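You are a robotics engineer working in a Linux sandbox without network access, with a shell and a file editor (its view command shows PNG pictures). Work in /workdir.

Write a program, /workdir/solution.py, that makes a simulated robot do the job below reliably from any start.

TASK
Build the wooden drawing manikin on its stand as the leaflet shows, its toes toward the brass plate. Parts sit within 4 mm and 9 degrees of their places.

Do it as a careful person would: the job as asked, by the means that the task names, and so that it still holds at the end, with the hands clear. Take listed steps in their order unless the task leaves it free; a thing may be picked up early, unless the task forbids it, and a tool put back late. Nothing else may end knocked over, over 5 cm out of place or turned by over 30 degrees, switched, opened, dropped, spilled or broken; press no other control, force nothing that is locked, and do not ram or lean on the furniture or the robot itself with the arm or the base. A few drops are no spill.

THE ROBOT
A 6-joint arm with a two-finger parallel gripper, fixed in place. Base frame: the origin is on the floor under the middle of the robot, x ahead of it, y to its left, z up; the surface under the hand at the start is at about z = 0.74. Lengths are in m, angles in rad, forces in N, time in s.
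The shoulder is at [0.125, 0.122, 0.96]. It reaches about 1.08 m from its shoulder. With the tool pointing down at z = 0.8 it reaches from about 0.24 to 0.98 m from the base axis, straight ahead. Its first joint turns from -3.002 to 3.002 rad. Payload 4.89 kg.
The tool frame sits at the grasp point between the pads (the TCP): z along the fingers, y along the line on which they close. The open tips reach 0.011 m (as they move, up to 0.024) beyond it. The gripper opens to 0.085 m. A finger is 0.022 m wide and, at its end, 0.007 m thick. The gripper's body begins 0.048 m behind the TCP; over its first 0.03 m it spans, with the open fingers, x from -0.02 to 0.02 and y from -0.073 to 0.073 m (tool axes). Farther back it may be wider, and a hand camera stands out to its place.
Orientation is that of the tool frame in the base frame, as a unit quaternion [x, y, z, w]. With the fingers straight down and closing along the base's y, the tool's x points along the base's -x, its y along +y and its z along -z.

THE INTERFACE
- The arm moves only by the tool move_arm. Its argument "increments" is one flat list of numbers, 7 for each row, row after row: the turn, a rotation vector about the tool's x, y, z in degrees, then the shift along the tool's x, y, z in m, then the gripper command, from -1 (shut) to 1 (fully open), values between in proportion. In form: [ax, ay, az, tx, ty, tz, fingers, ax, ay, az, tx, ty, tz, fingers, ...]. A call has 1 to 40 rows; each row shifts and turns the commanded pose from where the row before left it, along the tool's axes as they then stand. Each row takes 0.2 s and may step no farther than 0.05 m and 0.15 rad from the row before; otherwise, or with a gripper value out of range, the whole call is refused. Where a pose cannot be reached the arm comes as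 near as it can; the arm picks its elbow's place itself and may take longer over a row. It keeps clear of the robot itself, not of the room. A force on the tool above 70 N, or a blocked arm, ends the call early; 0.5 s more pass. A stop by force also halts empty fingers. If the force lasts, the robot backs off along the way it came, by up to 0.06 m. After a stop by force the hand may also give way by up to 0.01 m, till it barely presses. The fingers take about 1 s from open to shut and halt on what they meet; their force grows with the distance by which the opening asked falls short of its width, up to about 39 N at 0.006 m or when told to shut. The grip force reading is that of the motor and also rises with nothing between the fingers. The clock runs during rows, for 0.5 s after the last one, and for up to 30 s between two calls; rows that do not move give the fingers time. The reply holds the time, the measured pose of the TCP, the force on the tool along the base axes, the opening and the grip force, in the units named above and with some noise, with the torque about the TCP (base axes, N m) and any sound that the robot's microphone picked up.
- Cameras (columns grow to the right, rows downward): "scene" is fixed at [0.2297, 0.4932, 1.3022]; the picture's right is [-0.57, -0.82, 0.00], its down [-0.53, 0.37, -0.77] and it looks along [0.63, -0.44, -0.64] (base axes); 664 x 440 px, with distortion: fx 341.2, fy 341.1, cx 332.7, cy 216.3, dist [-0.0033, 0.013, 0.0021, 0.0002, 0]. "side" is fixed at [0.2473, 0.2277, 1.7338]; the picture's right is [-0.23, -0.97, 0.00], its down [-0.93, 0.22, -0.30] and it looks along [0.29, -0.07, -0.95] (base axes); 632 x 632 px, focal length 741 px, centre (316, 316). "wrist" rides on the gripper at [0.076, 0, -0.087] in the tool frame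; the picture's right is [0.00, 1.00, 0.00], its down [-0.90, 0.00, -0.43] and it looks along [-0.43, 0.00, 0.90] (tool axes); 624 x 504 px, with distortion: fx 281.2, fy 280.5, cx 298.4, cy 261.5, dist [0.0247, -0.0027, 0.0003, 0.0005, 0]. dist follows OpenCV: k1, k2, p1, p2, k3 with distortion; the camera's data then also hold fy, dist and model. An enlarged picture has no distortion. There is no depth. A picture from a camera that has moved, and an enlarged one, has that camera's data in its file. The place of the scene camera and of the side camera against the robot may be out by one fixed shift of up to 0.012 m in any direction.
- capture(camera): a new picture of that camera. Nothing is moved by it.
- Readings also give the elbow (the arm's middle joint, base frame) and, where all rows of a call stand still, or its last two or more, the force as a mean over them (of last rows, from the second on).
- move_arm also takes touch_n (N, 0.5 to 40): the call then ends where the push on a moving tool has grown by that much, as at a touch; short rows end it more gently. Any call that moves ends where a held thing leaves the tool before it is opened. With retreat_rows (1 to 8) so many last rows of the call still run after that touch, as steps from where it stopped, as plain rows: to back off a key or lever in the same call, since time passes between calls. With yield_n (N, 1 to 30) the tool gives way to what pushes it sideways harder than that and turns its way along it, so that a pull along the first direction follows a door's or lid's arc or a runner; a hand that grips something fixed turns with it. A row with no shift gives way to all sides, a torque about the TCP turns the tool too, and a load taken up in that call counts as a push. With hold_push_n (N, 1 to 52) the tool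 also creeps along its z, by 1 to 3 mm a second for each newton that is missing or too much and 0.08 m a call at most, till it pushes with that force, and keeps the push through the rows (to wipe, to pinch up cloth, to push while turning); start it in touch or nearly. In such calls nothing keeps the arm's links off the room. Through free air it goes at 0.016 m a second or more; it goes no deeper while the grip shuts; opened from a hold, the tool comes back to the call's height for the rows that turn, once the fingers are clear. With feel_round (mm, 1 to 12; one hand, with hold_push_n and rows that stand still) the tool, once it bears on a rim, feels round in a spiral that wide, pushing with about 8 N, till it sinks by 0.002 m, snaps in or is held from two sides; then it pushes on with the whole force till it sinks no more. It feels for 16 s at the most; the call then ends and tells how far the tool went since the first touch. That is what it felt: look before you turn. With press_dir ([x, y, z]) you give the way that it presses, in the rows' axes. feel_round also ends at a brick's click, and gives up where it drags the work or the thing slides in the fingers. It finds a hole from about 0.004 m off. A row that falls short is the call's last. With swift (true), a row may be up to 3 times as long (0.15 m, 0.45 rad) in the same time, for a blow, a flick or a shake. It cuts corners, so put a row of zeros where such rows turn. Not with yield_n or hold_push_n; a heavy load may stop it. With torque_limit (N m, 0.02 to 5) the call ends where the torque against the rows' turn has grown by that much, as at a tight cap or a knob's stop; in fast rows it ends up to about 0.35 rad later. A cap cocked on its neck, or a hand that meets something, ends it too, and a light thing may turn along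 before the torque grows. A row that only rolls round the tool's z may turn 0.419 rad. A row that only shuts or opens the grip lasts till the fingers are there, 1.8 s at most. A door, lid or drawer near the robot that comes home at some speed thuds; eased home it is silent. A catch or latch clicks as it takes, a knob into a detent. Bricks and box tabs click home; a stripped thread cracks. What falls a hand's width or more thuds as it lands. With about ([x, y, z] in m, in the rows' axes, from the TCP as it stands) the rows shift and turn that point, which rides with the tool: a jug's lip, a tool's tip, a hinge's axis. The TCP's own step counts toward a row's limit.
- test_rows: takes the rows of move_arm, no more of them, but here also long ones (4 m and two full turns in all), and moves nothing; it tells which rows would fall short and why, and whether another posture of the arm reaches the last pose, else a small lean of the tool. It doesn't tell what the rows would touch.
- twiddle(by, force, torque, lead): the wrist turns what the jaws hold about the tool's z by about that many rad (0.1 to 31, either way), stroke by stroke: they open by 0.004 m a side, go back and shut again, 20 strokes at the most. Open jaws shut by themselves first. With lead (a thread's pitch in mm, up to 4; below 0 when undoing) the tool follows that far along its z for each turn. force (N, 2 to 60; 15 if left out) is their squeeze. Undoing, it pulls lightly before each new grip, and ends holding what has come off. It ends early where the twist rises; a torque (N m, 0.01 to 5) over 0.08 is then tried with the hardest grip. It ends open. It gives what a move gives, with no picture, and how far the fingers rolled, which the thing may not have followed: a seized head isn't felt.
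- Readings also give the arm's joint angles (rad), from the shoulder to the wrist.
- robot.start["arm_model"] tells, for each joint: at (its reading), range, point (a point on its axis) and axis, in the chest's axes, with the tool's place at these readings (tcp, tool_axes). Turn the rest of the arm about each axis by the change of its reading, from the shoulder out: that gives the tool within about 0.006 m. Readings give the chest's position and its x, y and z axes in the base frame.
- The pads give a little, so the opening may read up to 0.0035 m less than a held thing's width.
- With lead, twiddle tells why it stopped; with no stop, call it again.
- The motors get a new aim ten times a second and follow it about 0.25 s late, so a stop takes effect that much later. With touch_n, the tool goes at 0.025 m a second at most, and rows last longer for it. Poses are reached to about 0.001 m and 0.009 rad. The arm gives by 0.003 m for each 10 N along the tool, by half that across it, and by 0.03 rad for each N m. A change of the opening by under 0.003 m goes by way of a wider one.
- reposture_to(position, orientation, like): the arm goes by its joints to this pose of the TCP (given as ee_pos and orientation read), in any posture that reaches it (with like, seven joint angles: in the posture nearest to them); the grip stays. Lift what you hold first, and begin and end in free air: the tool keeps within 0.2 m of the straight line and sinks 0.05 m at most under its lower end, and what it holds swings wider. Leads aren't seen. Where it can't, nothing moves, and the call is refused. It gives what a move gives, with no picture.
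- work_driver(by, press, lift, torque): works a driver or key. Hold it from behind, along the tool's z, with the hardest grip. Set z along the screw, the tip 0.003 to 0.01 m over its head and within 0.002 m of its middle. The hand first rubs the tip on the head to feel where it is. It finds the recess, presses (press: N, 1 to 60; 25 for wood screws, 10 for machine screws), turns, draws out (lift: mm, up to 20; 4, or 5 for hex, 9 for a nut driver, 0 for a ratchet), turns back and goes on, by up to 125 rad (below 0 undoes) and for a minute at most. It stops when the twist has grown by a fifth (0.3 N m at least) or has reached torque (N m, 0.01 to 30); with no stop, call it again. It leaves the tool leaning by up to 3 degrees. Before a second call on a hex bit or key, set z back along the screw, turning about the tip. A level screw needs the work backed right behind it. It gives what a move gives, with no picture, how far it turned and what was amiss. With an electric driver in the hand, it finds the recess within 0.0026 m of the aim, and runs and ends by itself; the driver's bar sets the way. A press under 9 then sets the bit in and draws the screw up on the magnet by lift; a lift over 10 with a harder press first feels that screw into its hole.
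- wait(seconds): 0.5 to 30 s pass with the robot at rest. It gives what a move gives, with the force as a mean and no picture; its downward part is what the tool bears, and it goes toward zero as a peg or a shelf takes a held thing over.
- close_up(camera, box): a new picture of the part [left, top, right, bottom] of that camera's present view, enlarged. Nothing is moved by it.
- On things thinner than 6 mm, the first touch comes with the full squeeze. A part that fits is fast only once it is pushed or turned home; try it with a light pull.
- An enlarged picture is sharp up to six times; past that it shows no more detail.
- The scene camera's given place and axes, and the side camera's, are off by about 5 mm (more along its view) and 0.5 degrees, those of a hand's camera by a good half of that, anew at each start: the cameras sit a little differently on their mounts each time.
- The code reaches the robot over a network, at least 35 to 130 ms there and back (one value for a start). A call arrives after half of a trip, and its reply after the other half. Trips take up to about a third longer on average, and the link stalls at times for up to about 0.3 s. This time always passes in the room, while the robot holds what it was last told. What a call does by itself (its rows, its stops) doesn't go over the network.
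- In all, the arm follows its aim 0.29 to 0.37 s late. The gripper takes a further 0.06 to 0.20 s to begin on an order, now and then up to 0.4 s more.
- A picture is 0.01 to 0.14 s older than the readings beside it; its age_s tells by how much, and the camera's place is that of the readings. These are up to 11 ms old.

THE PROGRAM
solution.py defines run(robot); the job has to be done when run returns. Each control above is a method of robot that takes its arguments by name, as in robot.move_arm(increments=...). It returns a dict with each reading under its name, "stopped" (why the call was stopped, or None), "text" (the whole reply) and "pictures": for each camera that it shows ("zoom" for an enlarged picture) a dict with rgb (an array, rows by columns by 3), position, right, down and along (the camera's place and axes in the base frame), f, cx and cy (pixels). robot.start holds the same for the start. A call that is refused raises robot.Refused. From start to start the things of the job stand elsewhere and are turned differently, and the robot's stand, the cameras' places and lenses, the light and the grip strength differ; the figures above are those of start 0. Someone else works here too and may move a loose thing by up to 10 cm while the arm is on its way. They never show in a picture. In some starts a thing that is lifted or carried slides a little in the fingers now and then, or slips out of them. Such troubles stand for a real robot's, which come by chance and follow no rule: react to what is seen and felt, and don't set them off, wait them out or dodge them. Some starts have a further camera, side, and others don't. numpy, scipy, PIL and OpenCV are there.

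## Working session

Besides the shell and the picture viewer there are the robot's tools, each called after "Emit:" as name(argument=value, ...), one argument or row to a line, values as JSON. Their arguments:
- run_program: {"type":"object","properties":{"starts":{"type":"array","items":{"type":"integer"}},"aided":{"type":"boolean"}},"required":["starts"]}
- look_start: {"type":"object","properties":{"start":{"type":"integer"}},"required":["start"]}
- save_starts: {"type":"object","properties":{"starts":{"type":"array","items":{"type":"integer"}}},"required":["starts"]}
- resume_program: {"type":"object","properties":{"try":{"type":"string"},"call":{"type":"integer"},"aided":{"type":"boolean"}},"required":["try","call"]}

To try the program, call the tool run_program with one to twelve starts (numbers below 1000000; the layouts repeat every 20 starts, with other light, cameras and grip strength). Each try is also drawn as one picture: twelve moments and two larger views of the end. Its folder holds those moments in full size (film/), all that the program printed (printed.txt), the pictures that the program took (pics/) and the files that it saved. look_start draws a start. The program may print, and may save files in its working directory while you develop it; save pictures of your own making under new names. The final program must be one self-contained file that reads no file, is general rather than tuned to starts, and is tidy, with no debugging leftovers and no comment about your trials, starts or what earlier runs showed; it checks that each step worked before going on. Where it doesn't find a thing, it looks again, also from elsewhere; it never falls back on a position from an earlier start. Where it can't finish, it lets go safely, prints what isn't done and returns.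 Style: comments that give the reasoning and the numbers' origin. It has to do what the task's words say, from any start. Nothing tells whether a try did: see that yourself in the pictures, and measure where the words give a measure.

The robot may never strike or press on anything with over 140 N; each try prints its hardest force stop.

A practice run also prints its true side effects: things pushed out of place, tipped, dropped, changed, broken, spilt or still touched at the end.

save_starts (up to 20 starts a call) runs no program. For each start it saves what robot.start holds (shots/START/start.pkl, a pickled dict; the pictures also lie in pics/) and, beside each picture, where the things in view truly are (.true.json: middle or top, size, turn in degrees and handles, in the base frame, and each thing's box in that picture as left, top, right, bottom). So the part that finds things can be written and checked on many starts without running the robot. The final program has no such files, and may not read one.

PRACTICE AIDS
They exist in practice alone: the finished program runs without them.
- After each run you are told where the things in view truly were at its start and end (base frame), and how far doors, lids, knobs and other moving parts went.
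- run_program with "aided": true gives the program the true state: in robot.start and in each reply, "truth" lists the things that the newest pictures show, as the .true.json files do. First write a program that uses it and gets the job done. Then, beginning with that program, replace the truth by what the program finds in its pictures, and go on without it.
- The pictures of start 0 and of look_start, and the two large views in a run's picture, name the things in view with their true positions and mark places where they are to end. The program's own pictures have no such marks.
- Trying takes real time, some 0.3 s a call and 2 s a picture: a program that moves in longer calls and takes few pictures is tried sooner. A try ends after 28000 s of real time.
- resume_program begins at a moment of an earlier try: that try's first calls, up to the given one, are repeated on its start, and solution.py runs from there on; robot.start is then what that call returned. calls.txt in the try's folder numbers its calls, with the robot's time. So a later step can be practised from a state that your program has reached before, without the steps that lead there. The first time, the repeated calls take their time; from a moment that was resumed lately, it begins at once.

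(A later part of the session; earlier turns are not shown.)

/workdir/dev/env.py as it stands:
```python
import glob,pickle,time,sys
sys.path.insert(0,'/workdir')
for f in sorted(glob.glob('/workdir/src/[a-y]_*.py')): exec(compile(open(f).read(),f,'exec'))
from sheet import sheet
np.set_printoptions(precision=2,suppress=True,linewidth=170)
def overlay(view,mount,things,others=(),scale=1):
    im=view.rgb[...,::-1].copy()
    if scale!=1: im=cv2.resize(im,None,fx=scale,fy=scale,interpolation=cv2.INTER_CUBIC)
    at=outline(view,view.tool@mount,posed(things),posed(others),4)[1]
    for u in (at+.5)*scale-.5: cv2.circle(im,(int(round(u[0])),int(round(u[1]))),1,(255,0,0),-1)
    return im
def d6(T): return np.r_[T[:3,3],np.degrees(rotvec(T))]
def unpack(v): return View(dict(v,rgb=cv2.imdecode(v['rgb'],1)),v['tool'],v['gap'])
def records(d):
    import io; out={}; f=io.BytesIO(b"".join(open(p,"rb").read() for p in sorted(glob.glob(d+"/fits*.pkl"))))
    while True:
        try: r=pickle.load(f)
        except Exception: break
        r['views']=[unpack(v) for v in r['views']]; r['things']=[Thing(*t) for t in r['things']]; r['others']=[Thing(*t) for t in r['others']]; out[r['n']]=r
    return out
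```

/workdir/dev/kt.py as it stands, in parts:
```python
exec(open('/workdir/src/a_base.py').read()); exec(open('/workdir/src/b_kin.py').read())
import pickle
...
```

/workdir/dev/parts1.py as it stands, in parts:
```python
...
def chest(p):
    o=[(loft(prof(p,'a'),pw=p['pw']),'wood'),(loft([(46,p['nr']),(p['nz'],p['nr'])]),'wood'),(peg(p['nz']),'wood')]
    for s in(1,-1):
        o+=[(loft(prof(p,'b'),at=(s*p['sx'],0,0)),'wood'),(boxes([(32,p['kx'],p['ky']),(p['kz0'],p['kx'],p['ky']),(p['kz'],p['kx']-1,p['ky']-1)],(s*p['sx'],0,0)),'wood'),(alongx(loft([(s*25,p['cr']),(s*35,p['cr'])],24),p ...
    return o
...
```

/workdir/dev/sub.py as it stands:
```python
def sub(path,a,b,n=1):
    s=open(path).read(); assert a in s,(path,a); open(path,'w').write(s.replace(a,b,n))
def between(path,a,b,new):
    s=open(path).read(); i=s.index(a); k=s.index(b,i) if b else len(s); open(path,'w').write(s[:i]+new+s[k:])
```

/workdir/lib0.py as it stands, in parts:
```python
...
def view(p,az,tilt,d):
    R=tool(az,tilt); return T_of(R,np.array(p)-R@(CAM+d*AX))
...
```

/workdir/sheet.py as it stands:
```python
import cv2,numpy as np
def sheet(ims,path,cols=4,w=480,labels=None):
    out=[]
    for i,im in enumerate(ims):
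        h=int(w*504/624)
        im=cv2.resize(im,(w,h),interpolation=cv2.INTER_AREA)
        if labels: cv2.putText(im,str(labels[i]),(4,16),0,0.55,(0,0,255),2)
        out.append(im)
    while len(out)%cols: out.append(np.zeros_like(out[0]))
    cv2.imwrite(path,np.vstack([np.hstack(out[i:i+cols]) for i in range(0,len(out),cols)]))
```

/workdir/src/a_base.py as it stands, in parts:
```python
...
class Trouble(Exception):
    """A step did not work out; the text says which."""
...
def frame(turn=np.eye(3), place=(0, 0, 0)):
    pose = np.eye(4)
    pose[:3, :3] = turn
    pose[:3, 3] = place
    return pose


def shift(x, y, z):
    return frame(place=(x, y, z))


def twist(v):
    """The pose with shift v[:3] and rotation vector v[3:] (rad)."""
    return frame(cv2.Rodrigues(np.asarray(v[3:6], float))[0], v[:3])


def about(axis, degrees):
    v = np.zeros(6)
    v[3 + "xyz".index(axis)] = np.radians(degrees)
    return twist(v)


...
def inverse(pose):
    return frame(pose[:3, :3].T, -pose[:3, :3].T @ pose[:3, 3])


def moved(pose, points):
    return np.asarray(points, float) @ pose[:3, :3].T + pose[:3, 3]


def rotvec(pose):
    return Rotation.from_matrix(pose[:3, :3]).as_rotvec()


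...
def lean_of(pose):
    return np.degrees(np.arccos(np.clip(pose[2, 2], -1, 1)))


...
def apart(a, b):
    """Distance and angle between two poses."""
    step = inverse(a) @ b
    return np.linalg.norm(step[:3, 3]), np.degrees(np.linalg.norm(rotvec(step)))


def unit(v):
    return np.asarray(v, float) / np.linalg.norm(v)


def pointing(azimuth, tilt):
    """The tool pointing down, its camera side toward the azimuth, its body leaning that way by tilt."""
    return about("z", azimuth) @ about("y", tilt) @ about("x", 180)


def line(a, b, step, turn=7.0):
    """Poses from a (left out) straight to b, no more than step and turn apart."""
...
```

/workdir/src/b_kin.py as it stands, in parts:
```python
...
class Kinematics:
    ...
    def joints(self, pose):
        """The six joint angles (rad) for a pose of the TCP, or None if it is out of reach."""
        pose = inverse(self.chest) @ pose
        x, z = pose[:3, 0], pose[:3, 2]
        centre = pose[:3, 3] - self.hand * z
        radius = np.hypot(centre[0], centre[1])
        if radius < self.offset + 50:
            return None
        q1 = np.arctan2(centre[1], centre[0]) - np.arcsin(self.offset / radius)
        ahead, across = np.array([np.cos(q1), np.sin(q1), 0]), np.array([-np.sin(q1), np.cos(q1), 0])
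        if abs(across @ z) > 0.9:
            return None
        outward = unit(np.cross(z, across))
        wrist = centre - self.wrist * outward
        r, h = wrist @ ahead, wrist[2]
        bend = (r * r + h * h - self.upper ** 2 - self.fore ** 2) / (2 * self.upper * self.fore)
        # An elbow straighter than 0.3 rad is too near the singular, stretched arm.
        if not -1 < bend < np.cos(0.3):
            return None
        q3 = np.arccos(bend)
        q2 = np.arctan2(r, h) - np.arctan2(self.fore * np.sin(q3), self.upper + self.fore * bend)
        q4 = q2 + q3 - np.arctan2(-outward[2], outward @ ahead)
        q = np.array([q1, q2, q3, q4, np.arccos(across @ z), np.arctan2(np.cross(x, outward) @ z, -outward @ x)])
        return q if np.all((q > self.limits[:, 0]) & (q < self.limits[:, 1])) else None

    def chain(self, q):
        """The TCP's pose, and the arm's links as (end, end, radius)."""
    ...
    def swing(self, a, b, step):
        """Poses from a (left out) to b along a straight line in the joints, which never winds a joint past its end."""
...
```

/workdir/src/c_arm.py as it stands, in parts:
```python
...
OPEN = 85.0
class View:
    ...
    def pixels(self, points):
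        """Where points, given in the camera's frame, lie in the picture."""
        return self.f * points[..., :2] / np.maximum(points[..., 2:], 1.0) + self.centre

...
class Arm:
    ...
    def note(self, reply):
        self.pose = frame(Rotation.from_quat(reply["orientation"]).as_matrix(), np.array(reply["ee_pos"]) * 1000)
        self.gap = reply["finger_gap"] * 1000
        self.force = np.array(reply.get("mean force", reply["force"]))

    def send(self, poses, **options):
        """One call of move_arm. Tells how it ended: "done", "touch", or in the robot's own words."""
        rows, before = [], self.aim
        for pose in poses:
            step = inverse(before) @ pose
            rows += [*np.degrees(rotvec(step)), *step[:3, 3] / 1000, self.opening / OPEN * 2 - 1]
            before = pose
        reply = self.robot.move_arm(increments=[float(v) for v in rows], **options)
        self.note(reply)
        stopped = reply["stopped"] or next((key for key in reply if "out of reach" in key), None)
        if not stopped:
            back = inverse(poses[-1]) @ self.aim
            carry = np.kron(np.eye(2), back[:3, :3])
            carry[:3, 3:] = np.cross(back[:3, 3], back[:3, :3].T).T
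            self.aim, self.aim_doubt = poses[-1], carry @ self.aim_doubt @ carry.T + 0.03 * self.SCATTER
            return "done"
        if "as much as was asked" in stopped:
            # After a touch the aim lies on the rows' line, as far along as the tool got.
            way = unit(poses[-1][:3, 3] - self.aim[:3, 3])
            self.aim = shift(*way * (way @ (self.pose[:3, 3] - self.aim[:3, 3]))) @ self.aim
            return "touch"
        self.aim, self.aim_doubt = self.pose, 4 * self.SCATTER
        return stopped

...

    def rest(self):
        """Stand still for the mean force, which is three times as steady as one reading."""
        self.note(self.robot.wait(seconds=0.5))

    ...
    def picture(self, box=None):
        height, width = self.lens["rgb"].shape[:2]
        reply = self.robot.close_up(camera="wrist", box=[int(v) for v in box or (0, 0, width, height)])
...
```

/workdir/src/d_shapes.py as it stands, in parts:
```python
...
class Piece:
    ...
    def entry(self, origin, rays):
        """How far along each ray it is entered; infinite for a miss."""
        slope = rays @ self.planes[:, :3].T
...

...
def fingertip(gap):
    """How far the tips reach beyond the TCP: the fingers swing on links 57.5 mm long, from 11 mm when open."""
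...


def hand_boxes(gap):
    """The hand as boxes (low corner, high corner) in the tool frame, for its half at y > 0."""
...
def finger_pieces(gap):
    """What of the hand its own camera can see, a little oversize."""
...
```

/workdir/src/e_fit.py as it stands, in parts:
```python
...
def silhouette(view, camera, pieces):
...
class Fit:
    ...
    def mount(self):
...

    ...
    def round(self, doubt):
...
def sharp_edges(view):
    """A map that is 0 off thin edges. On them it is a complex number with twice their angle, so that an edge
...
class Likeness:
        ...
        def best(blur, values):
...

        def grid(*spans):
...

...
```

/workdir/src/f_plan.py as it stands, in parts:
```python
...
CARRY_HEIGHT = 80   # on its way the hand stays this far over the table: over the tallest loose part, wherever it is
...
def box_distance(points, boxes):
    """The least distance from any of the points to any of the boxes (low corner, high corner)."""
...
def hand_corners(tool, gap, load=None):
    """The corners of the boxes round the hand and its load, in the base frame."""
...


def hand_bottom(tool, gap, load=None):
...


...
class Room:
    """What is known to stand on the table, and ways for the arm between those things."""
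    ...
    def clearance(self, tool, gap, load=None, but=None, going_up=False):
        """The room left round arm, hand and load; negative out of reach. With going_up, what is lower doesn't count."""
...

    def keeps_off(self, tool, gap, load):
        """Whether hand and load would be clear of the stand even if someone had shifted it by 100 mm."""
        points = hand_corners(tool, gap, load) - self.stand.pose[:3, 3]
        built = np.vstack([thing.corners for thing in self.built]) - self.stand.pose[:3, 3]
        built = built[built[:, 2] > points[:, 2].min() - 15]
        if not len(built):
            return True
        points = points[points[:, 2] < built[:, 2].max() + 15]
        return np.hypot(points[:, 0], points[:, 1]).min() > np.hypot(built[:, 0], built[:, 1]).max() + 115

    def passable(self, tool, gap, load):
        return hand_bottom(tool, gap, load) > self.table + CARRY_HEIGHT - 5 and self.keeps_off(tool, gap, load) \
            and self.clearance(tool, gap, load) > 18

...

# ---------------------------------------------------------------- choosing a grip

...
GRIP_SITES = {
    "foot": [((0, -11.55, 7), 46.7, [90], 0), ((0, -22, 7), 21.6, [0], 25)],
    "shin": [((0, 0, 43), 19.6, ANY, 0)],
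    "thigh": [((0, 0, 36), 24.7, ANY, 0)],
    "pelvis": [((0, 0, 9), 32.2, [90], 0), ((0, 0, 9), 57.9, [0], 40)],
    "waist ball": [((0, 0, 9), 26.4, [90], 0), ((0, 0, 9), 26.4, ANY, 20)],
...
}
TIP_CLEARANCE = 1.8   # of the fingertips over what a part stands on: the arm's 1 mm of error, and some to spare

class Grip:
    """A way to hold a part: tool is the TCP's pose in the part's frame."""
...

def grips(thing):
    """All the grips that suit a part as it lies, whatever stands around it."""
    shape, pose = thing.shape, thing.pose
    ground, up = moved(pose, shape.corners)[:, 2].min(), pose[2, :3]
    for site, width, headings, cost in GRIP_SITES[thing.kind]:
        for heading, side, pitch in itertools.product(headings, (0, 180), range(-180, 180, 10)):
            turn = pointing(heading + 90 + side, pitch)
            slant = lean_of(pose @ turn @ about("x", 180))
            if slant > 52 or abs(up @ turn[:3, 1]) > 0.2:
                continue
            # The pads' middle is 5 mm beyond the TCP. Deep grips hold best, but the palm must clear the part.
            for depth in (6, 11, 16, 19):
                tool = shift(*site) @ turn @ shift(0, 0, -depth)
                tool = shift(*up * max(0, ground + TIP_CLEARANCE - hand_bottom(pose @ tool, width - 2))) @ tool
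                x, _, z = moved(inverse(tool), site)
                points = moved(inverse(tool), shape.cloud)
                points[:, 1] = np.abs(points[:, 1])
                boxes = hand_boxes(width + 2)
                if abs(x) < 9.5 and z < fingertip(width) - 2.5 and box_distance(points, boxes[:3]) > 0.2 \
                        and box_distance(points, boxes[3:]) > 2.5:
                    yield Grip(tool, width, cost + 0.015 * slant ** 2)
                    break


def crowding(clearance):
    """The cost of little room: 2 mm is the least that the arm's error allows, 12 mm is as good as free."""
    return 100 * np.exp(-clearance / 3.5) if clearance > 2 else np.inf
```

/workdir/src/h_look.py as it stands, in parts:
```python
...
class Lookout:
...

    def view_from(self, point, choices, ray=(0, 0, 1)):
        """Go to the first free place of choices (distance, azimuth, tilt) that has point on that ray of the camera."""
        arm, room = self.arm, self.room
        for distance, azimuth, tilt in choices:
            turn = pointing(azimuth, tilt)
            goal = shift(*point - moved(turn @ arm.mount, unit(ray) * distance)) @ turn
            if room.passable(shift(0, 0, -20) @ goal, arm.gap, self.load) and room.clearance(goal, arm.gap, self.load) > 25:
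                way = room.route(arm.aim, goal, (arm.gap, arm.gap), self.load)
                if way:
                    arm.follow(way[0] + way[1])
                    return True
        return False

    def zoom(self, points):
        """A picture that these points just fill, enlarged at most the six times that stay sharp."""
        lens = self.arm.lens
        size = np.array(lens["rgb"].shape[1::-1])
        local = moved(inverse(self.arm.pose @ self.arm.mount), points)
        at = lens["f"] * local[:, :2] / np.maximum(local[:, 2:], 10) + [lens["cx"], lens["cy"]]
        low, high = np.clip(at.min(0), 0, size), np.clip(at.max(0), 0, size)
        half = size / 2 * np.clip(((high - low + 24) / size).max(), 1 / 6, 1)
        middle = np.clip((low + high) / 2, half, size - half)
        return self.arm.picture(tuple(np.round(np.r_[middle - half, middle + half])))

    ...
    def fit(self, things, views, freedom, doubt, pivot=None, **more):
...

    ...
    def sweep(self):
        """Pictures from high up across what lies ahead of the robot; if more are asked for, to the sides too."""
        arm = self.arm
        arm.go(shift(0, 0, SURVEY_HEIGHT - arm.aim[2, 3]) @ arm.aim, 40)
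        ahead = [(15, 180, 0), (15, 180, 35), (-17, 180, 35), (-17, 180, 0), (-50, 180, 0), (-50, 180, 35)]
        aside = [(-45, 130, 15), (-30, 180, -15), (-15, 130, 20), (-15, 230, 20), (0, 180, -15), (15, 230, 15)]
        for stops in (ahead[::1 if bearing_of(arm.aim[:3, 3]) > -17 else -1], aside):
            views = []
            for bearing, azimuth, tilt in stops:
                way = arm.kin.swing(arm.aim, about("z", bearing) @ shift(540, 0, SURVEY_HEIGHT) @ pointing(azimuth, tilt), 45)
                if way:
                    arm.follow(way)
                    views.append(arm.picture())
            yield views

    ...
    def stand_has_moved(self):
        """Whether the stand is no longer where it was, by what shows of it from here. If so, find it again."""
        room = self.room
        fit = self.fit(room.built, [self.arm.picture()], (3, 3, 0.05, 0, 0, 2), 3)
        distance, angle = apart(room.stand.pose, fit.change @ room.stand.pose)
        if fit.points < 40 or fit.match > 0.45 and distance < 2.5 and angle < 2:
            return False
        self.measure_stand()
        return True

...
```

```bash
cd /workdir; cp -r src dev/src_013; cat > /tmp/e.py <<'E'
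exec(open('/workdir/dev/sub.py').read())
# ---- kinematics
p='src/b_kin.py'
sub(p,'''        # An elbow straighter than 0.3 rad is too near the singular, stretched arm.
        if not -1 < bend < np.cos(0.3):''','''        # Straighter than 0.3 rad the arm is nearly singular; bent beyond 2.7 rad its wrist meets its own base.
        if not np.cos(2.7) < bend < np.cos(0.3):''')
# ---- arm
p='src/c_arm.py'
between(p,'    def send(self','    def rest(self','''    def rows(self, poses):
        rows = []
        for before, pose in zip([self.aim] + poses, poses):
            step = inverse(before) @ pose
            rows += [*np.degrees(rotvec(step)), *step[:3, 3] / 1000, self.opening / OPEN * 2 - 1]
        return [float(value) for value in rows]

    def allows(self, poses):
        """Whether the robot, which alone knows its own body and masts, can go through these poses."""
        sampled = poses[::-(len(poses) // 41 + 1)][::-1]
        return "fall short" not in self.robot.test_rows(increments=self.rows(sampled))["text"]

    def send(self, poses, **options):
        """One call of move_arm. Tells whether it ended at a touch; any other early end is trouble."""
        reply = self.robot.move_arm(increments=self.rows(poses), **options)
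        self.note(reply)
        stopped = reply["stopped"] or next((key for key in reply if "out of reach" in key), None)
        if not stopped:
            back = inverse(poses[-1]) @ self.aim
            carry = np.kron(np.eye(2), back[:3, :3])
            carry[:3, 3:] = np.cross(back[:3, 3], back[:3, :3].T).T
            self.aim, self.aim_doubt = poses[-1], carry @ self.aim_doubt @ carry.T + 0.03 * self.SCATTER
        elif "as much as was asked" in stopped:
            # After a touch the aim lies on the rows' line, as far along as the tool got.
            way = unit(poses[-1][:3, 3] - self.aim[:3, 3] + 1e-9)
            self.aim = shift(*way * (way @ (self.pose[:3, 3] - self.aim[:3, 3]))) @ self.aim
        else:
            self.aim, self.aim_doubt = self.pose, 4 * self.SCATTER
            raise Trouble(f"the arm did not arrive ({stopped})")
        return bool(stopped)

    def learn_aim(self):
        """Rows are steps from an aim that no reading gives, so a Kalman filter learns it from poses in free air."""
        miss = inverse(self.aim) @ self.pose
        gain = self.aim_doubt @ np.linalg.inv(self.aim_doubt + self.SCATTER)
        self.aim = self.aim @ twist(gain @ np.r_[miss[:3, 3], rotvec(miss)])
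        self.aim_doubt = (np.eye(6) - gain) @ self.aim_doubt

    def follow(self, poses, **options):
        """Two still rows at the end make up for the arm's lag of 0.37 s. Tells whether it ended at a touch."""
        poses = poses + [poses[-1]] * 2
        return any(self.send(poses[first:first + 40], **options) for first in range(0, len(poses), 40))

    def travel(self, poses):
        """Go through free air."""
        self.follow(poses)
        self.learn_aim()

    def go(self, goal, step=20):
        self.travel(line(self.aim, goal, step))

    def feel(self, goal, force, step=4):
        """Go straight to goal, unless the push on the tool grows by force (N) first. Tells whether it touched."""
        return self.follow(line(self.aim, goal, step), touch_n=force)

''')
# ---- routes
p='src/f_plan.py'
between(p,'    def passable(','# ---------------------------------------------------------------- choosing a grip','''    def passable(self, tool, gap, load=None):
        return hand_bottom(tool, gap, load) > self.table + CARRY_HEIGHT - 5 and self.clearance(tool, gap, load) > 18

    def way_out(self, corners, gap, load, step):
        """The poses through corners, of which the first may be close to things and the last is in open space; or None.
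        A pause at each corner keeps the lagging arm from cutting it."""
        least = np.clip(self.clearance(corners[0], gap, load, going_up=True) - 1.5, -0.5, 12)
        poses = [corners[0]]
        if not self.passable(corners[-1], gap, load):
            return None
        for a, b in zip(corners, corners[1:]):
            if apart(a, b)[0] > 1:
                leg = line(a, b, step)
                if any(self.clearance(pose, gap, load, going_up=b[2, 3] > a[2, 3] - 1) <= least for pose in leg):
                    return None
                poses += leg + [b] * 2
        return poses

    def exits(self, pose, top, gap):
        """Ways for the empty hand from pose to open space at the height top: straight up, or first a little away
        from the stand; and then as far from the stand as is needed."""
        away = unit((moved(pose, (0, 0, -80)) - self.stand.pose[:3, 3]) * (1, 1, 0) + 1e-6)
        inward = unit((self.kin.chest[:3, 3] - pose[:3, 3]) * (1, 1, 0))
        for aside in (pose, shift(*away * 60) @ pose):
            # Far out, the arm gets higher only by drawing in.
            lifts = [shift(*inward * distance + (0, 0, max(0, top - pose[2, 3]))) @ aside for distance in range(0, 200, 20)]
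            raised = next((lift for lift in lifts if self.kin.joints(lift) is not None), pose)
            outs = [shift(*away * distance) @ raised for distance in range(0, 240, 30)]
            outside = next((out for out in outs if self.keeps_off(out, gap)), None)
            way = outside is not None and self.way_out([pose, aside, raised, outside], gap, None, 45)
            if way:
                yield way

    def swings(self, a, b):
        """Ways from a to b: one swing of the joints, or two that go wider round the robot's column."""
        direct = self.kin.swing(a, b, 45)
        if direct:
            yield direct
            middle = direct[len(direct) // 2]
            middle = shift(*unit((middle[:3, 3] - self.kin.chest[:3, 3]) * (1, 1, 0)) * 130) @ middle
            halves = self.kin.swing(a, middle, 45), self.kin.swing(middle, b, 45)
            if all(halves):
                yield halves[0] + halves[1]

    def routes(self, start, goal, gaps):
        """Clear ways for the empty hand, the lowest first. Each is two lists of poses: through open space, and in
        to the goal. gaps are the fingers' openings for the two."""
        for top in np.arange(min(start[2, 3], goal[2, 3]), self.table + 560, 35):
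            outs = list(self.exits(start, top, gaps[0]))
            ins = list(self.exits(goal, top, gaps[1])) if outs else []
            for out, back in itertools.product(outs, ins):
                for across in self.swings(out[-1], back[-1]):
                    if all(self.keeps_off(pose, gaps[0]) and self.passable(pose, gaps[0]) for pose in across):
                        yield out[1:] + across, back[-2::-1]

    def glide(self, a, b, via, load):
        """Clear poses that take the load level and straight from a over the points via to b; or None.
        The hand turns as in a swing of the joints."""
        qa, qb, middle = self.kin.joints(a), self.kin.joints(b), moved(load.grip, load.thing.shape.middle)
        corners = np.array([moved(a, middle)[:2], *via, moved(b, middle)[:2]])
        lengths = np.r_[0, np.cumsum(np.linalg.norm(np.diff(corners, axis=0), axis=1))]
        count = max(len(self.kin.swing(a, b, 45)), int(lengths[-1] / CARRY_STEP) + 1)
        bottom, poses = hand_bottom(a, load.gap, load), [a]
        for share in np.arange(1, count + 1) / count:
            turn = frame(self.kin.chain(qa + (qb - qa) * share)[0][:3, :3])
            place = [np.interp(share * lengths[-1], lengths, values) for values in corners.T] - moved(turn, middle)[:2]
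            pose = shift(*place, bottom - hand_bottom(turn, load.gap, load)) @ turn
            if not self.passable(pose, load.gap, load) or np.abs(self.kin.joints(pose) - self.kin.joints(poses[-1])).max() > 0.5:
                return None
            poses += line(poses[-1], pose, 1.5 * CARRY_STEP)
        return poses[1:]

    def carries(self, start, goal, load):
        """Clear ways with a part in the fingers, as routes gives them. A part that falls from high up or near the
        table's front edge ends on the floor, so those come first that are low, short and not in front of the stand."""
        gap, stand = load.gap, self.stand.pose[:2, 3]
        front = -self.leaflet.pose[:2, 1]
        around = [moved(about("z", angle), (1, 0, 0))[:2] for angle in range(0, 360, 30)]
        offsets = [np.zeros(2)] + [way * distance for distance in (50, 100, 160) for way in around]
        vias = [[]] + [[stand + way * distance] for distance in (90, 130, 180) for way in around]
        bottoms = [hand_bottom(pose, gap, load) for pose in (start, goal)]

        def corners(end, top, offset):
            """From the start (0) or the goal (1): up and then aside, or aside and then down."""
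            pose, rise = (start, goal)[end], top - bottoms[end]
            return [pose, shift(0, 0, rise) @ pose if rise > 30 else shift(*offset, 0) @ pose, shift(*offset, rise) @ pose]

        @functools.cache
        def way_out(end, top, index):
            return self.way_out(corners(end, top, offsets[index]), gap, load, CARRY_STEP)

        def risk(points):
            points = np.array(points)
            weights = points[:, 2] - self.table + 2 * np.maximum(0, (points[:, :2] - stand) @ front)
            return np.linalg.norm(np.diff(points, axis=0), axis=1) @ (weights[1:] + weights[:-1])

        plans = []
        for top in [self.table + CARRY_HEIGHT + more for more in (0, 40, 100, 170, 240, 320)] + bottoms:
            out = next(filter(None, (way_out(0, top, index) for index in range(len(offsets)))), None)
            for index, offset in enumerate(offsets if out else []):
                last = [pose[:3, 3] for pose in corners(1, top, offset)[::-1]]
                plans += [(risk([start[:3, 3], out[-1][:3, 3], *[(*point, last[0][2]) for point in via], *last]),
                           out, top, index, via) for via in vias]
        for _, out, top, index, via in sorted(plans, key=lambda plan: plan[0]):
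            back = way_out(1, top, index)
            across = back and self.glide(out[-1], back[-1], via, load)
            if across:
                yield out[1:] + across, back[-2::-1]


''')
sub(p,'''    def keeps_off(self, tool, gap, load):
        """Whether hand and load would be clear of the stand even if someone had shifted it by 100 mm."""
        points = hand_corners(tool, gap, load) - self.stand.pose[:3, 3]''','''    def keeps_off(self, tool, gap):
        """Whether the hand would be clear of the stand even if someone had shifted it by 100 mm."""
        points = hand_corners(tool, gap) - self.stand.pose[:3, 3]''')
sub(p,"CUBE =","CARRY_STEP = 20     # for each row of 0.2 s with a part in the fingers\nCUBE =")
between(p,'def grips(thing):','def crowding','''def grips(thing):
    """All the grips that suit a part as it lies, whatever stands around it."""
    shape, pose = thing.shape, thing.pose
    ground, up = moved(pose, shape.corners)[:, 2].min(), pose[2, :3]
    for site, width, headings, cost in GRIP_SITES[thing.kind]:
        boxes = hand_boxes(width + 2)
        for heading, side, pitch in itertools.product(headings, (0, 180), PITCHES):
            turn = pointing(heading + 90 + side, pitch)
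            slant = lean_of(pose @ turn @ about("x", 180))
            if slant > 52 or abs(up @ turn[:3, 1]) > 0.2:
                continue
            # The pads' middle, 5 mm beyond the TCP, holds best. Near the table only their lower corner gets to the site.
            lift = ground + TIP_CLEARANCE - hand_bottom(pose @ shift(*site) @ turn, width - 2)
            for x, z in PAD_SPOTS:
                if z > fingertip(width) - 3 or up @ turn[:3, :3] @ (x, 0, z) > -lift:
                    continue
                tool = shift(*site) @ turn @ shift(-x, 0, -z)
                points = moved(inverse(tool), shape.cloud)
                points[:, 1] = np.abs(points[:, 1])
                if box_distance(points, boxes[:3]) > 0.2 and box_distance(points, boxes[3:]) > 2.5:
                    yield Grip(tool, width, cost + 0.015 * slant ** 2 + 0.1 * x ** 2)
                    break


''')
sub(p,"TIP_CLEARANCE = 1.8","""PITCHES = sorted({*range(-180, 180, 10), *range(-135, 180, 90), -35, 35})
# Where on the pads (x, z in the tool frame) the site may lie, the best first.
PAD_SPOTS = sorted(itertools.product((0, -3, 3, -6, 6, -8, 8), np.arange(6, 22, 1.5)),
                   key=lambda spot: np.hypot(2 * spot[0], spot[1] - 5))
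TIP_CLEARANCE = 1.8""")
# ---- looking
p='src/h_look.py'
between(p,'    def view_from(','    def zoom(','''    def way_to(self, goal, opening=None):
        """The best way to goal that the robot itself agrees to, as Room.routes gives them; or None."""
        arm, room = self.arm, self.room
        ways = room.carries(arm.aim, goal, self.load) if self.load else room.routes(arm.aim, goal, (arm.gap, opening or arm.gap))
        return next((way for way in itertools.islice(ways, 6) if arm.allows(way[0] + way[1])), None)

    def view_from(self, point, choices, ray=(0, 0, 1)):
        """Go to the first free place of choices (distance, azimuth, tilt) that has point on that ray of the camera."""
        arm, room = self.arm, self.room
        for distance, azimuth, tilt in choices:
            turn = pointing(azimuth, tilt)
            goal = shift(*point - moved(turn @ arm.mount, unit(ray) * distance)) @ turn
            lower = shift(0, 0, -20) @ goal
            if room.keeps_off(lower, arm.gap) and room.passable(lower, arm.gap, self.load) \\
                    and room.clearance(goal, arm.gap, self.load) > 25 and (way := self.way_to(goal)):
                arm.travel(way[0] + way[1])
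                return True
        return False

''')
sub(p,"arm.follow(way)","arm.travel(way)",2)
sub(p,"fit.match > 0.45 and distance < 2.5 and angle < 2:","fit.match > 0.45 and distance < 5.5 and angle < 3.5:")
sub(p,"        if fit.points < 40 or","        # One slanting view of a part of it may be off by 5 mm or 2 degrees.\n        if fit.points < 40 or")
E
python3 /tmp/e.py; grep -n "follow(" src/*.py
```

```text
src/c_arm.py:87:    def follow(self, poses, **options):
src/c_arm.py:94:        self.follow(poses)
src/c_arm.py:102:        return self.follow(line(self.aim, goal, step), touch_n=force)
src/i_job.py:155:                arm.follow(way[0])
src/i_job.py:161:                    arm.follow(way[1][2:])
```

```bash
cd /workdir; cat > /tmp/e.py <<'E'
exec(open('/workdir/dev/sub.py').read())
p='src/e_fit.py'
between(p,'class Likeness:',None,'''def grid(*spans):
    return np.array(list(itertools.product(*[np.linspace(*span) for span in spans])))


def motions(shifts, turns, centre):
    """Poses that turn about centre by rotation vectors in degrees, and then shift."""
    poses = np.tile(np.eye(4), (len(turns), 1, 1))
    poses[:, :3, :3] = Rotation.from_rotvec(np.radians(turns)).as_matrix()
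    poses[:, :3, 3] = shifts
    return shift(*centre) @ poses @ shift(*np.negative(centre))


# Round parts can also roll between the pads, which shows only in their peg or slot:
# (the centre of that roll, its axes, the height above which the part isn't round about them).
ROLLS = {"upper arm": ((26, 0, 7.62), (1, 0, 0), 14.3), "waist ball": ((0, 0, 9), (1, 1, 1), 17.5)}


class Likeness:
    """The sharp edges of a part as it lies in the fingers, as points in the tool frame. A later picture is held
    against these rather than against the shape, whose fit from one close picture may be 2 mm off along the view."""

    def __init__(self, view, mount, thing, grip):
        self.mount, self.grip, self.rolls = mount, grip, ROLLS.get(thing.kind)
        self.distance = np.linalg.norm(moved(grip, thing.shape.middle) - mount[:3, 3])
        part = [(piece, grip) for piece in thing.shape.pieces]
        hand = [(piece, np.eye(4)) for piece in finger_pieces(round(view.gap))]
        margin = int(0.8 * view.f / self.distance) + 1   # the outline may lie 0.8 mm outside the expected one
        edges = sharp_edges(view) * cv2.dilate(silhouette(view, mount, part), np.ones((2 * margin - 1, 1)))
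        rows, columns = np.nonzero(edges)
        at, marks = np.c_[columns, rows], edges[rows, columns]

        def depths(pieces, down=0):
            rays = view.rays(at + (0, down)) @ mount[:3, :3].T
            return np.min([piece.entry(moved(inverse(pose), mount[:3, 3]), rays @ pose[:3, :3])
                           for piece, pose in pieces], axis=0)

        depth, fingers = depths(part), depths(hand)
        depth = np.where(np.isinf(depth) & np.isinf(fingers), np.minimum(depths(part, margin), depths(part, -margin)), depth)
        points = moved(mount, view.rays(at) * np.minimum(depth, 1e4)[:, None]).astype(np.float32)

        def some(weights):
            total = np.cumsum(weights * (depth < fingers) * np.abs(marks))
            chosen = np.searchsorted(total, np.linspace(0.001, 0.999, 300) * total[-1]) if total.any() else []
            return points[chosen], marks[chosen] / np.abs(marks[chosen])

        # The pads let it slide only up and down the picture, so edges that run across count most.
        self.points, self.marks = some(1 + 3 * np.sin(np.angle(marks) / 2) ** 2)
        self.top = some(moved(inverse(grip), points)[:, 2] > self.rolls[2])[0] if self.rolls else []

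    def lookup(self, view, picture, blur, points, poses):
        """What picture holds within about blur (mm) of the points, for each of the poses that move them."""
        blur *= view.f / self.distance
        field = cv2.GaussianBlur(picture.astype(np.float32), (0, 0), blur) * blur * 4
        poses = (inverse(self.mount) @ poses).astype(np.float32)
        at = view.pixels(points @ poses[:, :3, :3].transpose(0, 2, 1) + poses[:, None, :3, 3])
        return cv2.remap(field, at.astype(np.float32), None, cv2.INTER_LINEAR)

    def slide(self, view, edges):
        """The motion along the pads that the part has made since, in the tool frame; None if clearly none."""
        down = unit(-view.tool[2, :3] * (1, 0, 1))

        def best(blur, values):
            """Of rows of (down, level, swing about the middle of the pads)."""
            poses = motions(values[:, :2] @ [down, np.cross(down, (0, 1, 0))], values[:, 2:] * (0, 1, 0), (0, 0, 5))
            found = self.lookup(view, np.dstack([edges.real, edges.imag]), blur, self.points, poses)
            scores = np.clip(found[..., 0] * self.marks.real + found[..., 1] * self.marks.imag, 0, 1).mean(1)
            # Where the picture leaves it open, the likelier motion is the one that gravity would give.
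            scores -= np.abs(values) @ (0.002, 0.012, 0.005)
            return scores.max(), values[scores.argmax()], poses[scores.argmax()]

        score, rough, _ = best(0.4, grid((-6, 18, 41), (-8, 8, 17), (-24, 24, 17)))
        if score < best(0.4, np.zeros((1, 3)))[0] + 0.08:
            return None
        return best(0.15, rough + grid((-1.2, 1.2, 13), (-1.5, 1.5, 13), (-3, 3, 13)))[2]

    def roll(self, view, edges, grip):
        """The roll, in the part's own frame, that it has made on top of having slid to grip; None if clearly none."""
        centre, axes, _ = self.rolls
        top = moved(inverse(self.grip), self.top).astype(np.float32)

        def best(blur, turns):
            poses = motions(0, turns, centre)
            scores = np.minimum(self.lookup(view, np.abs(edges), blur, top, grip @ poses), 1).mean(1)
            scores -= 0.003 * np.linalg.norm(turns, axis=1)
            return scores.max(), turns[scores.argmax()], poses[scores.argmax()]

        score, rough, _ = best(0.3, grid(*[(-36, 36, 25) if axis else (0, 0, 1) for axis in axes]))
        if score < best(0.3, np.zeros((1, 3)))[0] + 0.08:
            return None
        return best(0.15, rough + grid(*[(-3, 3, 9) if axis else (0, 0, 1) for axis in axes]))[2]

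    def new_grip(self, view):
        """The part's pose in the tool frame if it has moved in the fingers, else None."""
        edges = sharp_edges(view)
        slide = self.slide(view, edges) if len(self.points) else None
        grip = self.grip if slide is None else slide @ self.grip
        roll = self.roll(view, edges, grip) if len(self.top) else None
        if roll is not None:
            return grip @ roll
        return None if slide is None else grip
''')
E
python3 /tmp/e.py; cat > /tmp/t.py <<'E'
exec(open('/workdir/dev/env.py').read())
ims=[]
for run in ('013_start12','013_start0','013_start4','012_start13'):
  R=records('/workdir/runs/'+run)
  for n,r in R.items():
    if r['who']!='slide' or r['things'][0].kind not in ROLLS: continue
    a,b=r['views']; L=Likeness(a,r['mount'],r['things'][0],r['grip']); t0=time.time()
    g=L.new_grip(b); e=sharp_edges(b); c,axes,_=L.rolls; top=moved(inverse(L.grip),L.top).astype(np.float32)
    T=grid(*[(-36, 36, 25) if x else (0, 0, 1) for x in axes]); sc=np.minimum(L.lookup(b,abs(e),.3,top,L.grip@motions(0,T,c)),1).mean(1)
    far=np.linalg.norm(T,axis=1)>7
    print(run,n,r['things'][0].kind,len(np.unique(L.top,axis=0)),None if g is None else d6(inverse(L.grip)@g),'zero %.2f best %.2f far %.2f'%(sc[len(T)//2],sc.max(),sc[far].max()),T[sc.argmax()],'%.1fs'%(time.time()-t0))
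    im=b.rgb[...,::-1].copy()
    for u in b.pixels(moved(inverse(L.mount)@(L.grip if g is None else g),top)): cv2.circle(im,(int(u[0]),int(u[1])),1,(255,0,0),-1)
    if n in (97,) or (run!='013_start12' and len(ims)<6 and n%2==0): ims.append(im)
sheet(ims,'/workdir/pics/a.png',3,420,['']*len(ims))
E
python3 /tmp/t.py
```

```text
013_start12 84 waist ball 300 None zero 0.93 best 0.94 far 0.86 [ 0.  0. -3.] 4.7s
013_start12 85 waist ball 300 None zero 0.95 best 0.96 far 0.88 [ 0.  0. -3.] 3.4s
013_start12 97 upper arm 300 None zero 0.22 best 0.38 far 0.38 [-30.   0.   0.] 0.9s
013_start12 99 upper arm 300 [  0.    -3.9    1.07 -30.75  -0.    -0.  ] zero 0.21 best 0.40 far 0.40 [-30.   0.   0.] 2.0s
013_start12 101 upper arm 300 [  0.    -3.9    1.07 -30.75  -0.    -0.  ] zero 0.21 best 0.42 far 0.42 [-30.   0.   0.] 0.7s
013_start12 103 upper arm 300 [  0.    -3.81   1.02 -30.     0.    -0.  ] zero 0.15 best 0.38 far 0.38 [-30.   0.   0.] 0.9s
013_start0 61 waist ball 300 None zero 0.96 best 0.96 far 0.89 [0. 0. 0.] 3.3s
013_start0 62 waist ball 300 None zero 0.96 best 0.96 far 0.89 [0. 0. 0.] 2.9s
013_start0 79 upper arm 297 None zero 0.56 best 0.56 far 0.44 [0. 0. 0.] 1.0s
013_start0 81 upper arm 297 None zero 0.45 best 0.45 far 0.34 [0. 0. 0.] 0.8s
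013_start0 88 upper arm 299 None zero 0.42 best 0.42 far 0.39 [0. 0. 0.] 0.7s
013_start0 90 upper arm 299 None zero 0.41 best 0.41 far 0.39 [0. 0. 0.] 0.7s
013_start4 64 waist ball 300 None zero 0.85 best 0.85 far 0.77 [0. 0. 0.] 2.2s
013_start4 65 waist ball 300 None zero 0.86 best 0.86 far 0.78 [ 0.  0. -3.] 1.6s
013_start4 82 upper arm 292 None zero 0.52 best 0.52 far 0.36 [0. 0. 0.] 0.5s
013_start4 84 upper arm 292 None zero 0.54 best 0.54 far 0.37 [0. 0. 0.] 0.4s
013_start4 91 upper arm 300 None zero 0.27 best 0.29 far 0.29 [3. 0. 0.] 0.5s
013_start4 93 upper arm 300 None zero 0.28 best 0.28 far 0.28 [-18.   0.   0.] 0.5s
```

```bash
cd /workdir; ls; ls src dev runs; wc src/*; cat src/a_base.py src/b_kin.py
```

```text
__pycache__
ba0.py
dev
lib0.py
pics
runs
sheet.py
shots
solution.py
src
start0
t1.py
tr.py
dev:
collect.py
data.py
dbg.py
dry.py
env.py
exp1.py
exp2.py
kt.py
lg.sh
old_job.py
ov.py
parts0.py
parts1.py
plan20.py
shape.py
slide0.py
src_013
stand.py
stand2.py
stand2_cam.pkl
stand2_tool.pkl
stand_cam.pkl
stand_tool.pkl
sub.py
t10.py
t11.py
t2.py
t3.py
t4.py
t5.py
t6.py
t7.py
t8.py
t9.py
t_fit.py
t_plan.py
truthy.py

runs:
008_start2
011_start1
011_start10
011_start13
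011_start18
011_start4
011_start7
012_start0
012_start13
012_start4
013_start0
013_start12
013_start16
013_start3
013_start4
013_start6
014_start0
014_start3
015_start3

src:
a_base.py
b_kin.py
c_arm.py
d_shapes.py
e_fit.py
f_plan.py
g_find.py
h_look.py
i_job.py
   104    342   2647 src/a_base.py
    71    567   4260 src/b_kin.py
   117    627   5480 src/c_arm.py
   172   1145   9023 src/d_shapes.py
   295   2205  16760 src/e_fit.py
   269   2022  14775 src/f_plan.py
   203   1510  11183 src/g_find.py
   327   2212  18240 src/h_look.py
   405   2452  20090 src/i_job.py
  1963  13082 102458 total
"""Build the wooden drawing manikin on its stand.

Lengths are in mm and angles in degrees unless a name says otherwise; a pose is a 4 x 4 matrix.
"""
import functools
import itertools

import cv2
import numpy as np
from scipy.spatial import ConvexHull
from scipy.spatial.transform import Rotation


class Trouble(Exception):
    """A step did not work out; the text says which."""


class Lost(Trouble):
    """A part is not where it was thought to be."""

    def __init__(self, thing, text):
        super().__init__(f"the {thing.kind} {text}")
        self.thing = thing


class Hopeless(Exception):
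    """Looking and trying again has not helped."""


# ---------------------------------------------------------------- poses

def frame(turn=np.eye(3), place=(0, 0, 0)):
    pose = np.eye(4)
    pose[:3, :3] = turn
    pose[:3, 3] = place
    return pose


def shift(x, y, z):
    return frame(place=(x, y, z))


def twist(v):
    """The pose with shift v[:3] and rotation vector v[3:] (rad)."""
    return frame(cv2.Rodrigues(np.asarray(v[3:6], float))[0], v[:3])


def about(axis, degrees):
    v = np.zeros(6)
    v[3 + "xyz".index(axis)] = np.radians(degrees)
    return twist(v)


def upright(place, yaw):
    return shift(*place) @ about("z", yaw)


def inverse(pose):
    return frame(pose[:3, :3].T, -pose[:3, :3].T @ pose[:3, 3])


def moved(pose, points):
    return np.asarray(points, float) @ pose[:3, :3].T + pose[:3, 3]


def rotvec(pose):
    return Rotation.from_matrix(pose[:3, :3]).as_rotvec()


def yaw_of(pose):
    return np.degrees(np.arctan2(pose[1, 0] - pose[0, 1], pose[0, 0] + pose[1, 1]))


def lean_of(pose):
    return np.degrees(np.arccos(np.clip(pose[2, 2], -1, 1)))


def wrapped(degrees, period=360):
    return (degrees + period / 2) % period - period / 2


def apart(a, b):
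    """Distance and angle between two poses."""
    step = inverse(a) @ b
    return np.linalg.norm(step[:3, 3]), np.degrees(np.linalg.norm(rotvec(step)))


def unit(v):
    return np.asarray(v, float) / np.linalg.norm(v)


def pointing(azimuth, tilt):
    """The tool pointing down, its camera side toward the azimuth, its body leaning that way by tilt."""
    return about("z", azimuth) @ about("y", tilt) @ about("x", 180)


def line(a, b, step, turn=7.0):
    """Poses from a (left out) straight to b, no more than step and turn apart."""
    length, angle = apart(a, b)
    count = int(max(1, np.ceil(length / step - 1e-6), np.ceil(angle / turn - 1e-6)))
    spin = rotvec(inverse(a) @ b)
    return [shift(*(b[:3, 3] - a[:3, 3]) * t) @ a @ twist(np.r_[0, 0, 0, spin * t])
            for t in np.arange(1, count + 1) / count]

# ---------------------------------------------------------------- the arm's kinematics

class Kinematics:
    """Closed-form kinematics of the arm in the elbow-up, wrist-down posture in which it starts."""

    def __init__(self, start):
        model = start["arm_model"]
        point, axis = np.array(model["point"]) * 1000, np.array(model["axis"])
        across, outward, tool = axis[1], -axis[5], axis[6]
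        tcp = np.array(model["tcp"]) * 1000
        self.chest = frame(Rotation.from_matrix(np.array(start["chest axes"]).T).as_matrix(),
                           np.array(start["chest position"]) * 1000) @ shift(*point[0][:2], point[1][2])
        self.upper = np.linalg.norm(np.cross(point[3] - point[1], across))
        self.fore = np.linalg.norm(np.cross(point[4] - point[3], across))
        self.offset = (point[5] - point[0]) @ across
        self.wrist = (point[6] - point[5]) @ outward
        self.hand = (tcp - point[5]) @ tool
        # 0.06 rad inside each joint's range leaves room for the small corrections near a goal.
        self.limits = np.delete(np.array(model["range"]), 2, 0) + [0.06, -0.06]

    def joints(self, pose):
        """The six joint angles (rad) for a pose of the TCP, or None if it is out of reach."""
        pose = inverse(self.chest) @ pose
        x, z = pose[:3, 0], pose[:3, 2]
        centre = pose[:3, 3] - self.hand * z
        radius = np.hypot(centre[0], centre[1])
        if radius < self.offset + 50:
            return None
        q1 = np.arctan2(centre[1], centre[0]) - np.arcsin(self.offset / radius)
        ahead, across = np.array([np.cos(q1), np.sin(q1), 0]), np.array([-np.sin(q1), np.cos(q1), 0])
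        if abs(across @ z) > 0.9:
            return None
        outward = unit(np.cross(z, across))
        wrist = centre - self.wrist * outward
        r, h = wrist @ ahead, wrist[2]
        bend = (r * r + h * h - self.upper ** 2 - self.fore ** 2) / (2 * self.upper * self.fore)
        # Straighter than 0.3 rad the arm is nearly singular; bent beyond 2.7 rad its wrist meets its own base.
        if not np.cos(2.7) < bend < np.cos(0.3):
            return None
        q3 = np.arccos(bend)
        q2 = np.arctan2(r, h) - np.arctan2(self.fore * np.sin(q3), self.upper + self.fore * bend)
        q4 = q2 + q3 - np.arctan2(-outward[2], outward @ ahead)
        q = np.array([q1, q2, q3, q4, np.arccos(across @ z), np.arctan2(np.cross(x, outward) @ z, -outward @ x)])
        return q if np.all((q > self.limits[:, 0]) & (q < self.limits[:, 1])) else None

    def chain(self, q):
        """The TCP's pose, and the arm's links as (end, end, radius)."""
        turned = self.chest @ about("z", np.degrees(q[0]))
        upper = turned @ about("y", np.degrees(q[1]))
        fore = upper @ shift(0, 0, self.upper) @ about("y", np.degrees(q[2]))
        wrist = fore @ shift(0, self.offset, self.fore) @ about("y", -np.degrees(q[3]))
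        hand = wrist @ shift(self.wrist, 0, 0) @ about("x", 90 - np.degrees(q[4])) @ pointing(180 - np.degrees(q[5]), 0)
        # The tubes and joint housings of a UR5e: 40 mm in radius from the forearm on, 58 mm before it.
        links = [(upper, (0, self.offset, 0), (0, self.offset, self.upper), 58),
                 (fore, (0, -10, 0), (0, self.offset + 20, 0), 58),
                 (fore, (0, 7, 0), (0, 7, self.fore), 42),
                 (fore, (0, -25, self.fore), (0, self.offset, self.fore), 42),
                 (wrist, (-25, 0, 0), (self.wrist, 0, 0), 42),
                 (hand, (0, 0, -25), (0, 0, 70), 42)]
        return hand @ shift(0, 0, self.hand), [(*moved(pose, [a, b]), radius) for pose, a, b, radius in links]

    def swing(self, a, b, step):
        """Poses from a (left out) to b along a straight line in the joints, which never winds a joint past its end."""
        qa, qb = self.joints(a), self.joints(b)
        if qa is None or qb is None:
            return None
        samples = [self.chain(qa + (qb - qa) * t)[0] for t in np.linspace(0, 1, 7)]
        spans = np.array([apart(p, q) for p, q in zip(samples, samples[1:])]).max(0) * 6
        count = int(max(1, np.ceil(spans[0] / step), np.ceil(spans[1] / 8)))
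        return [self.chain(qa + (qb - qa) * t)[0] for t in np.arange(1, count) / count] + [b]
```

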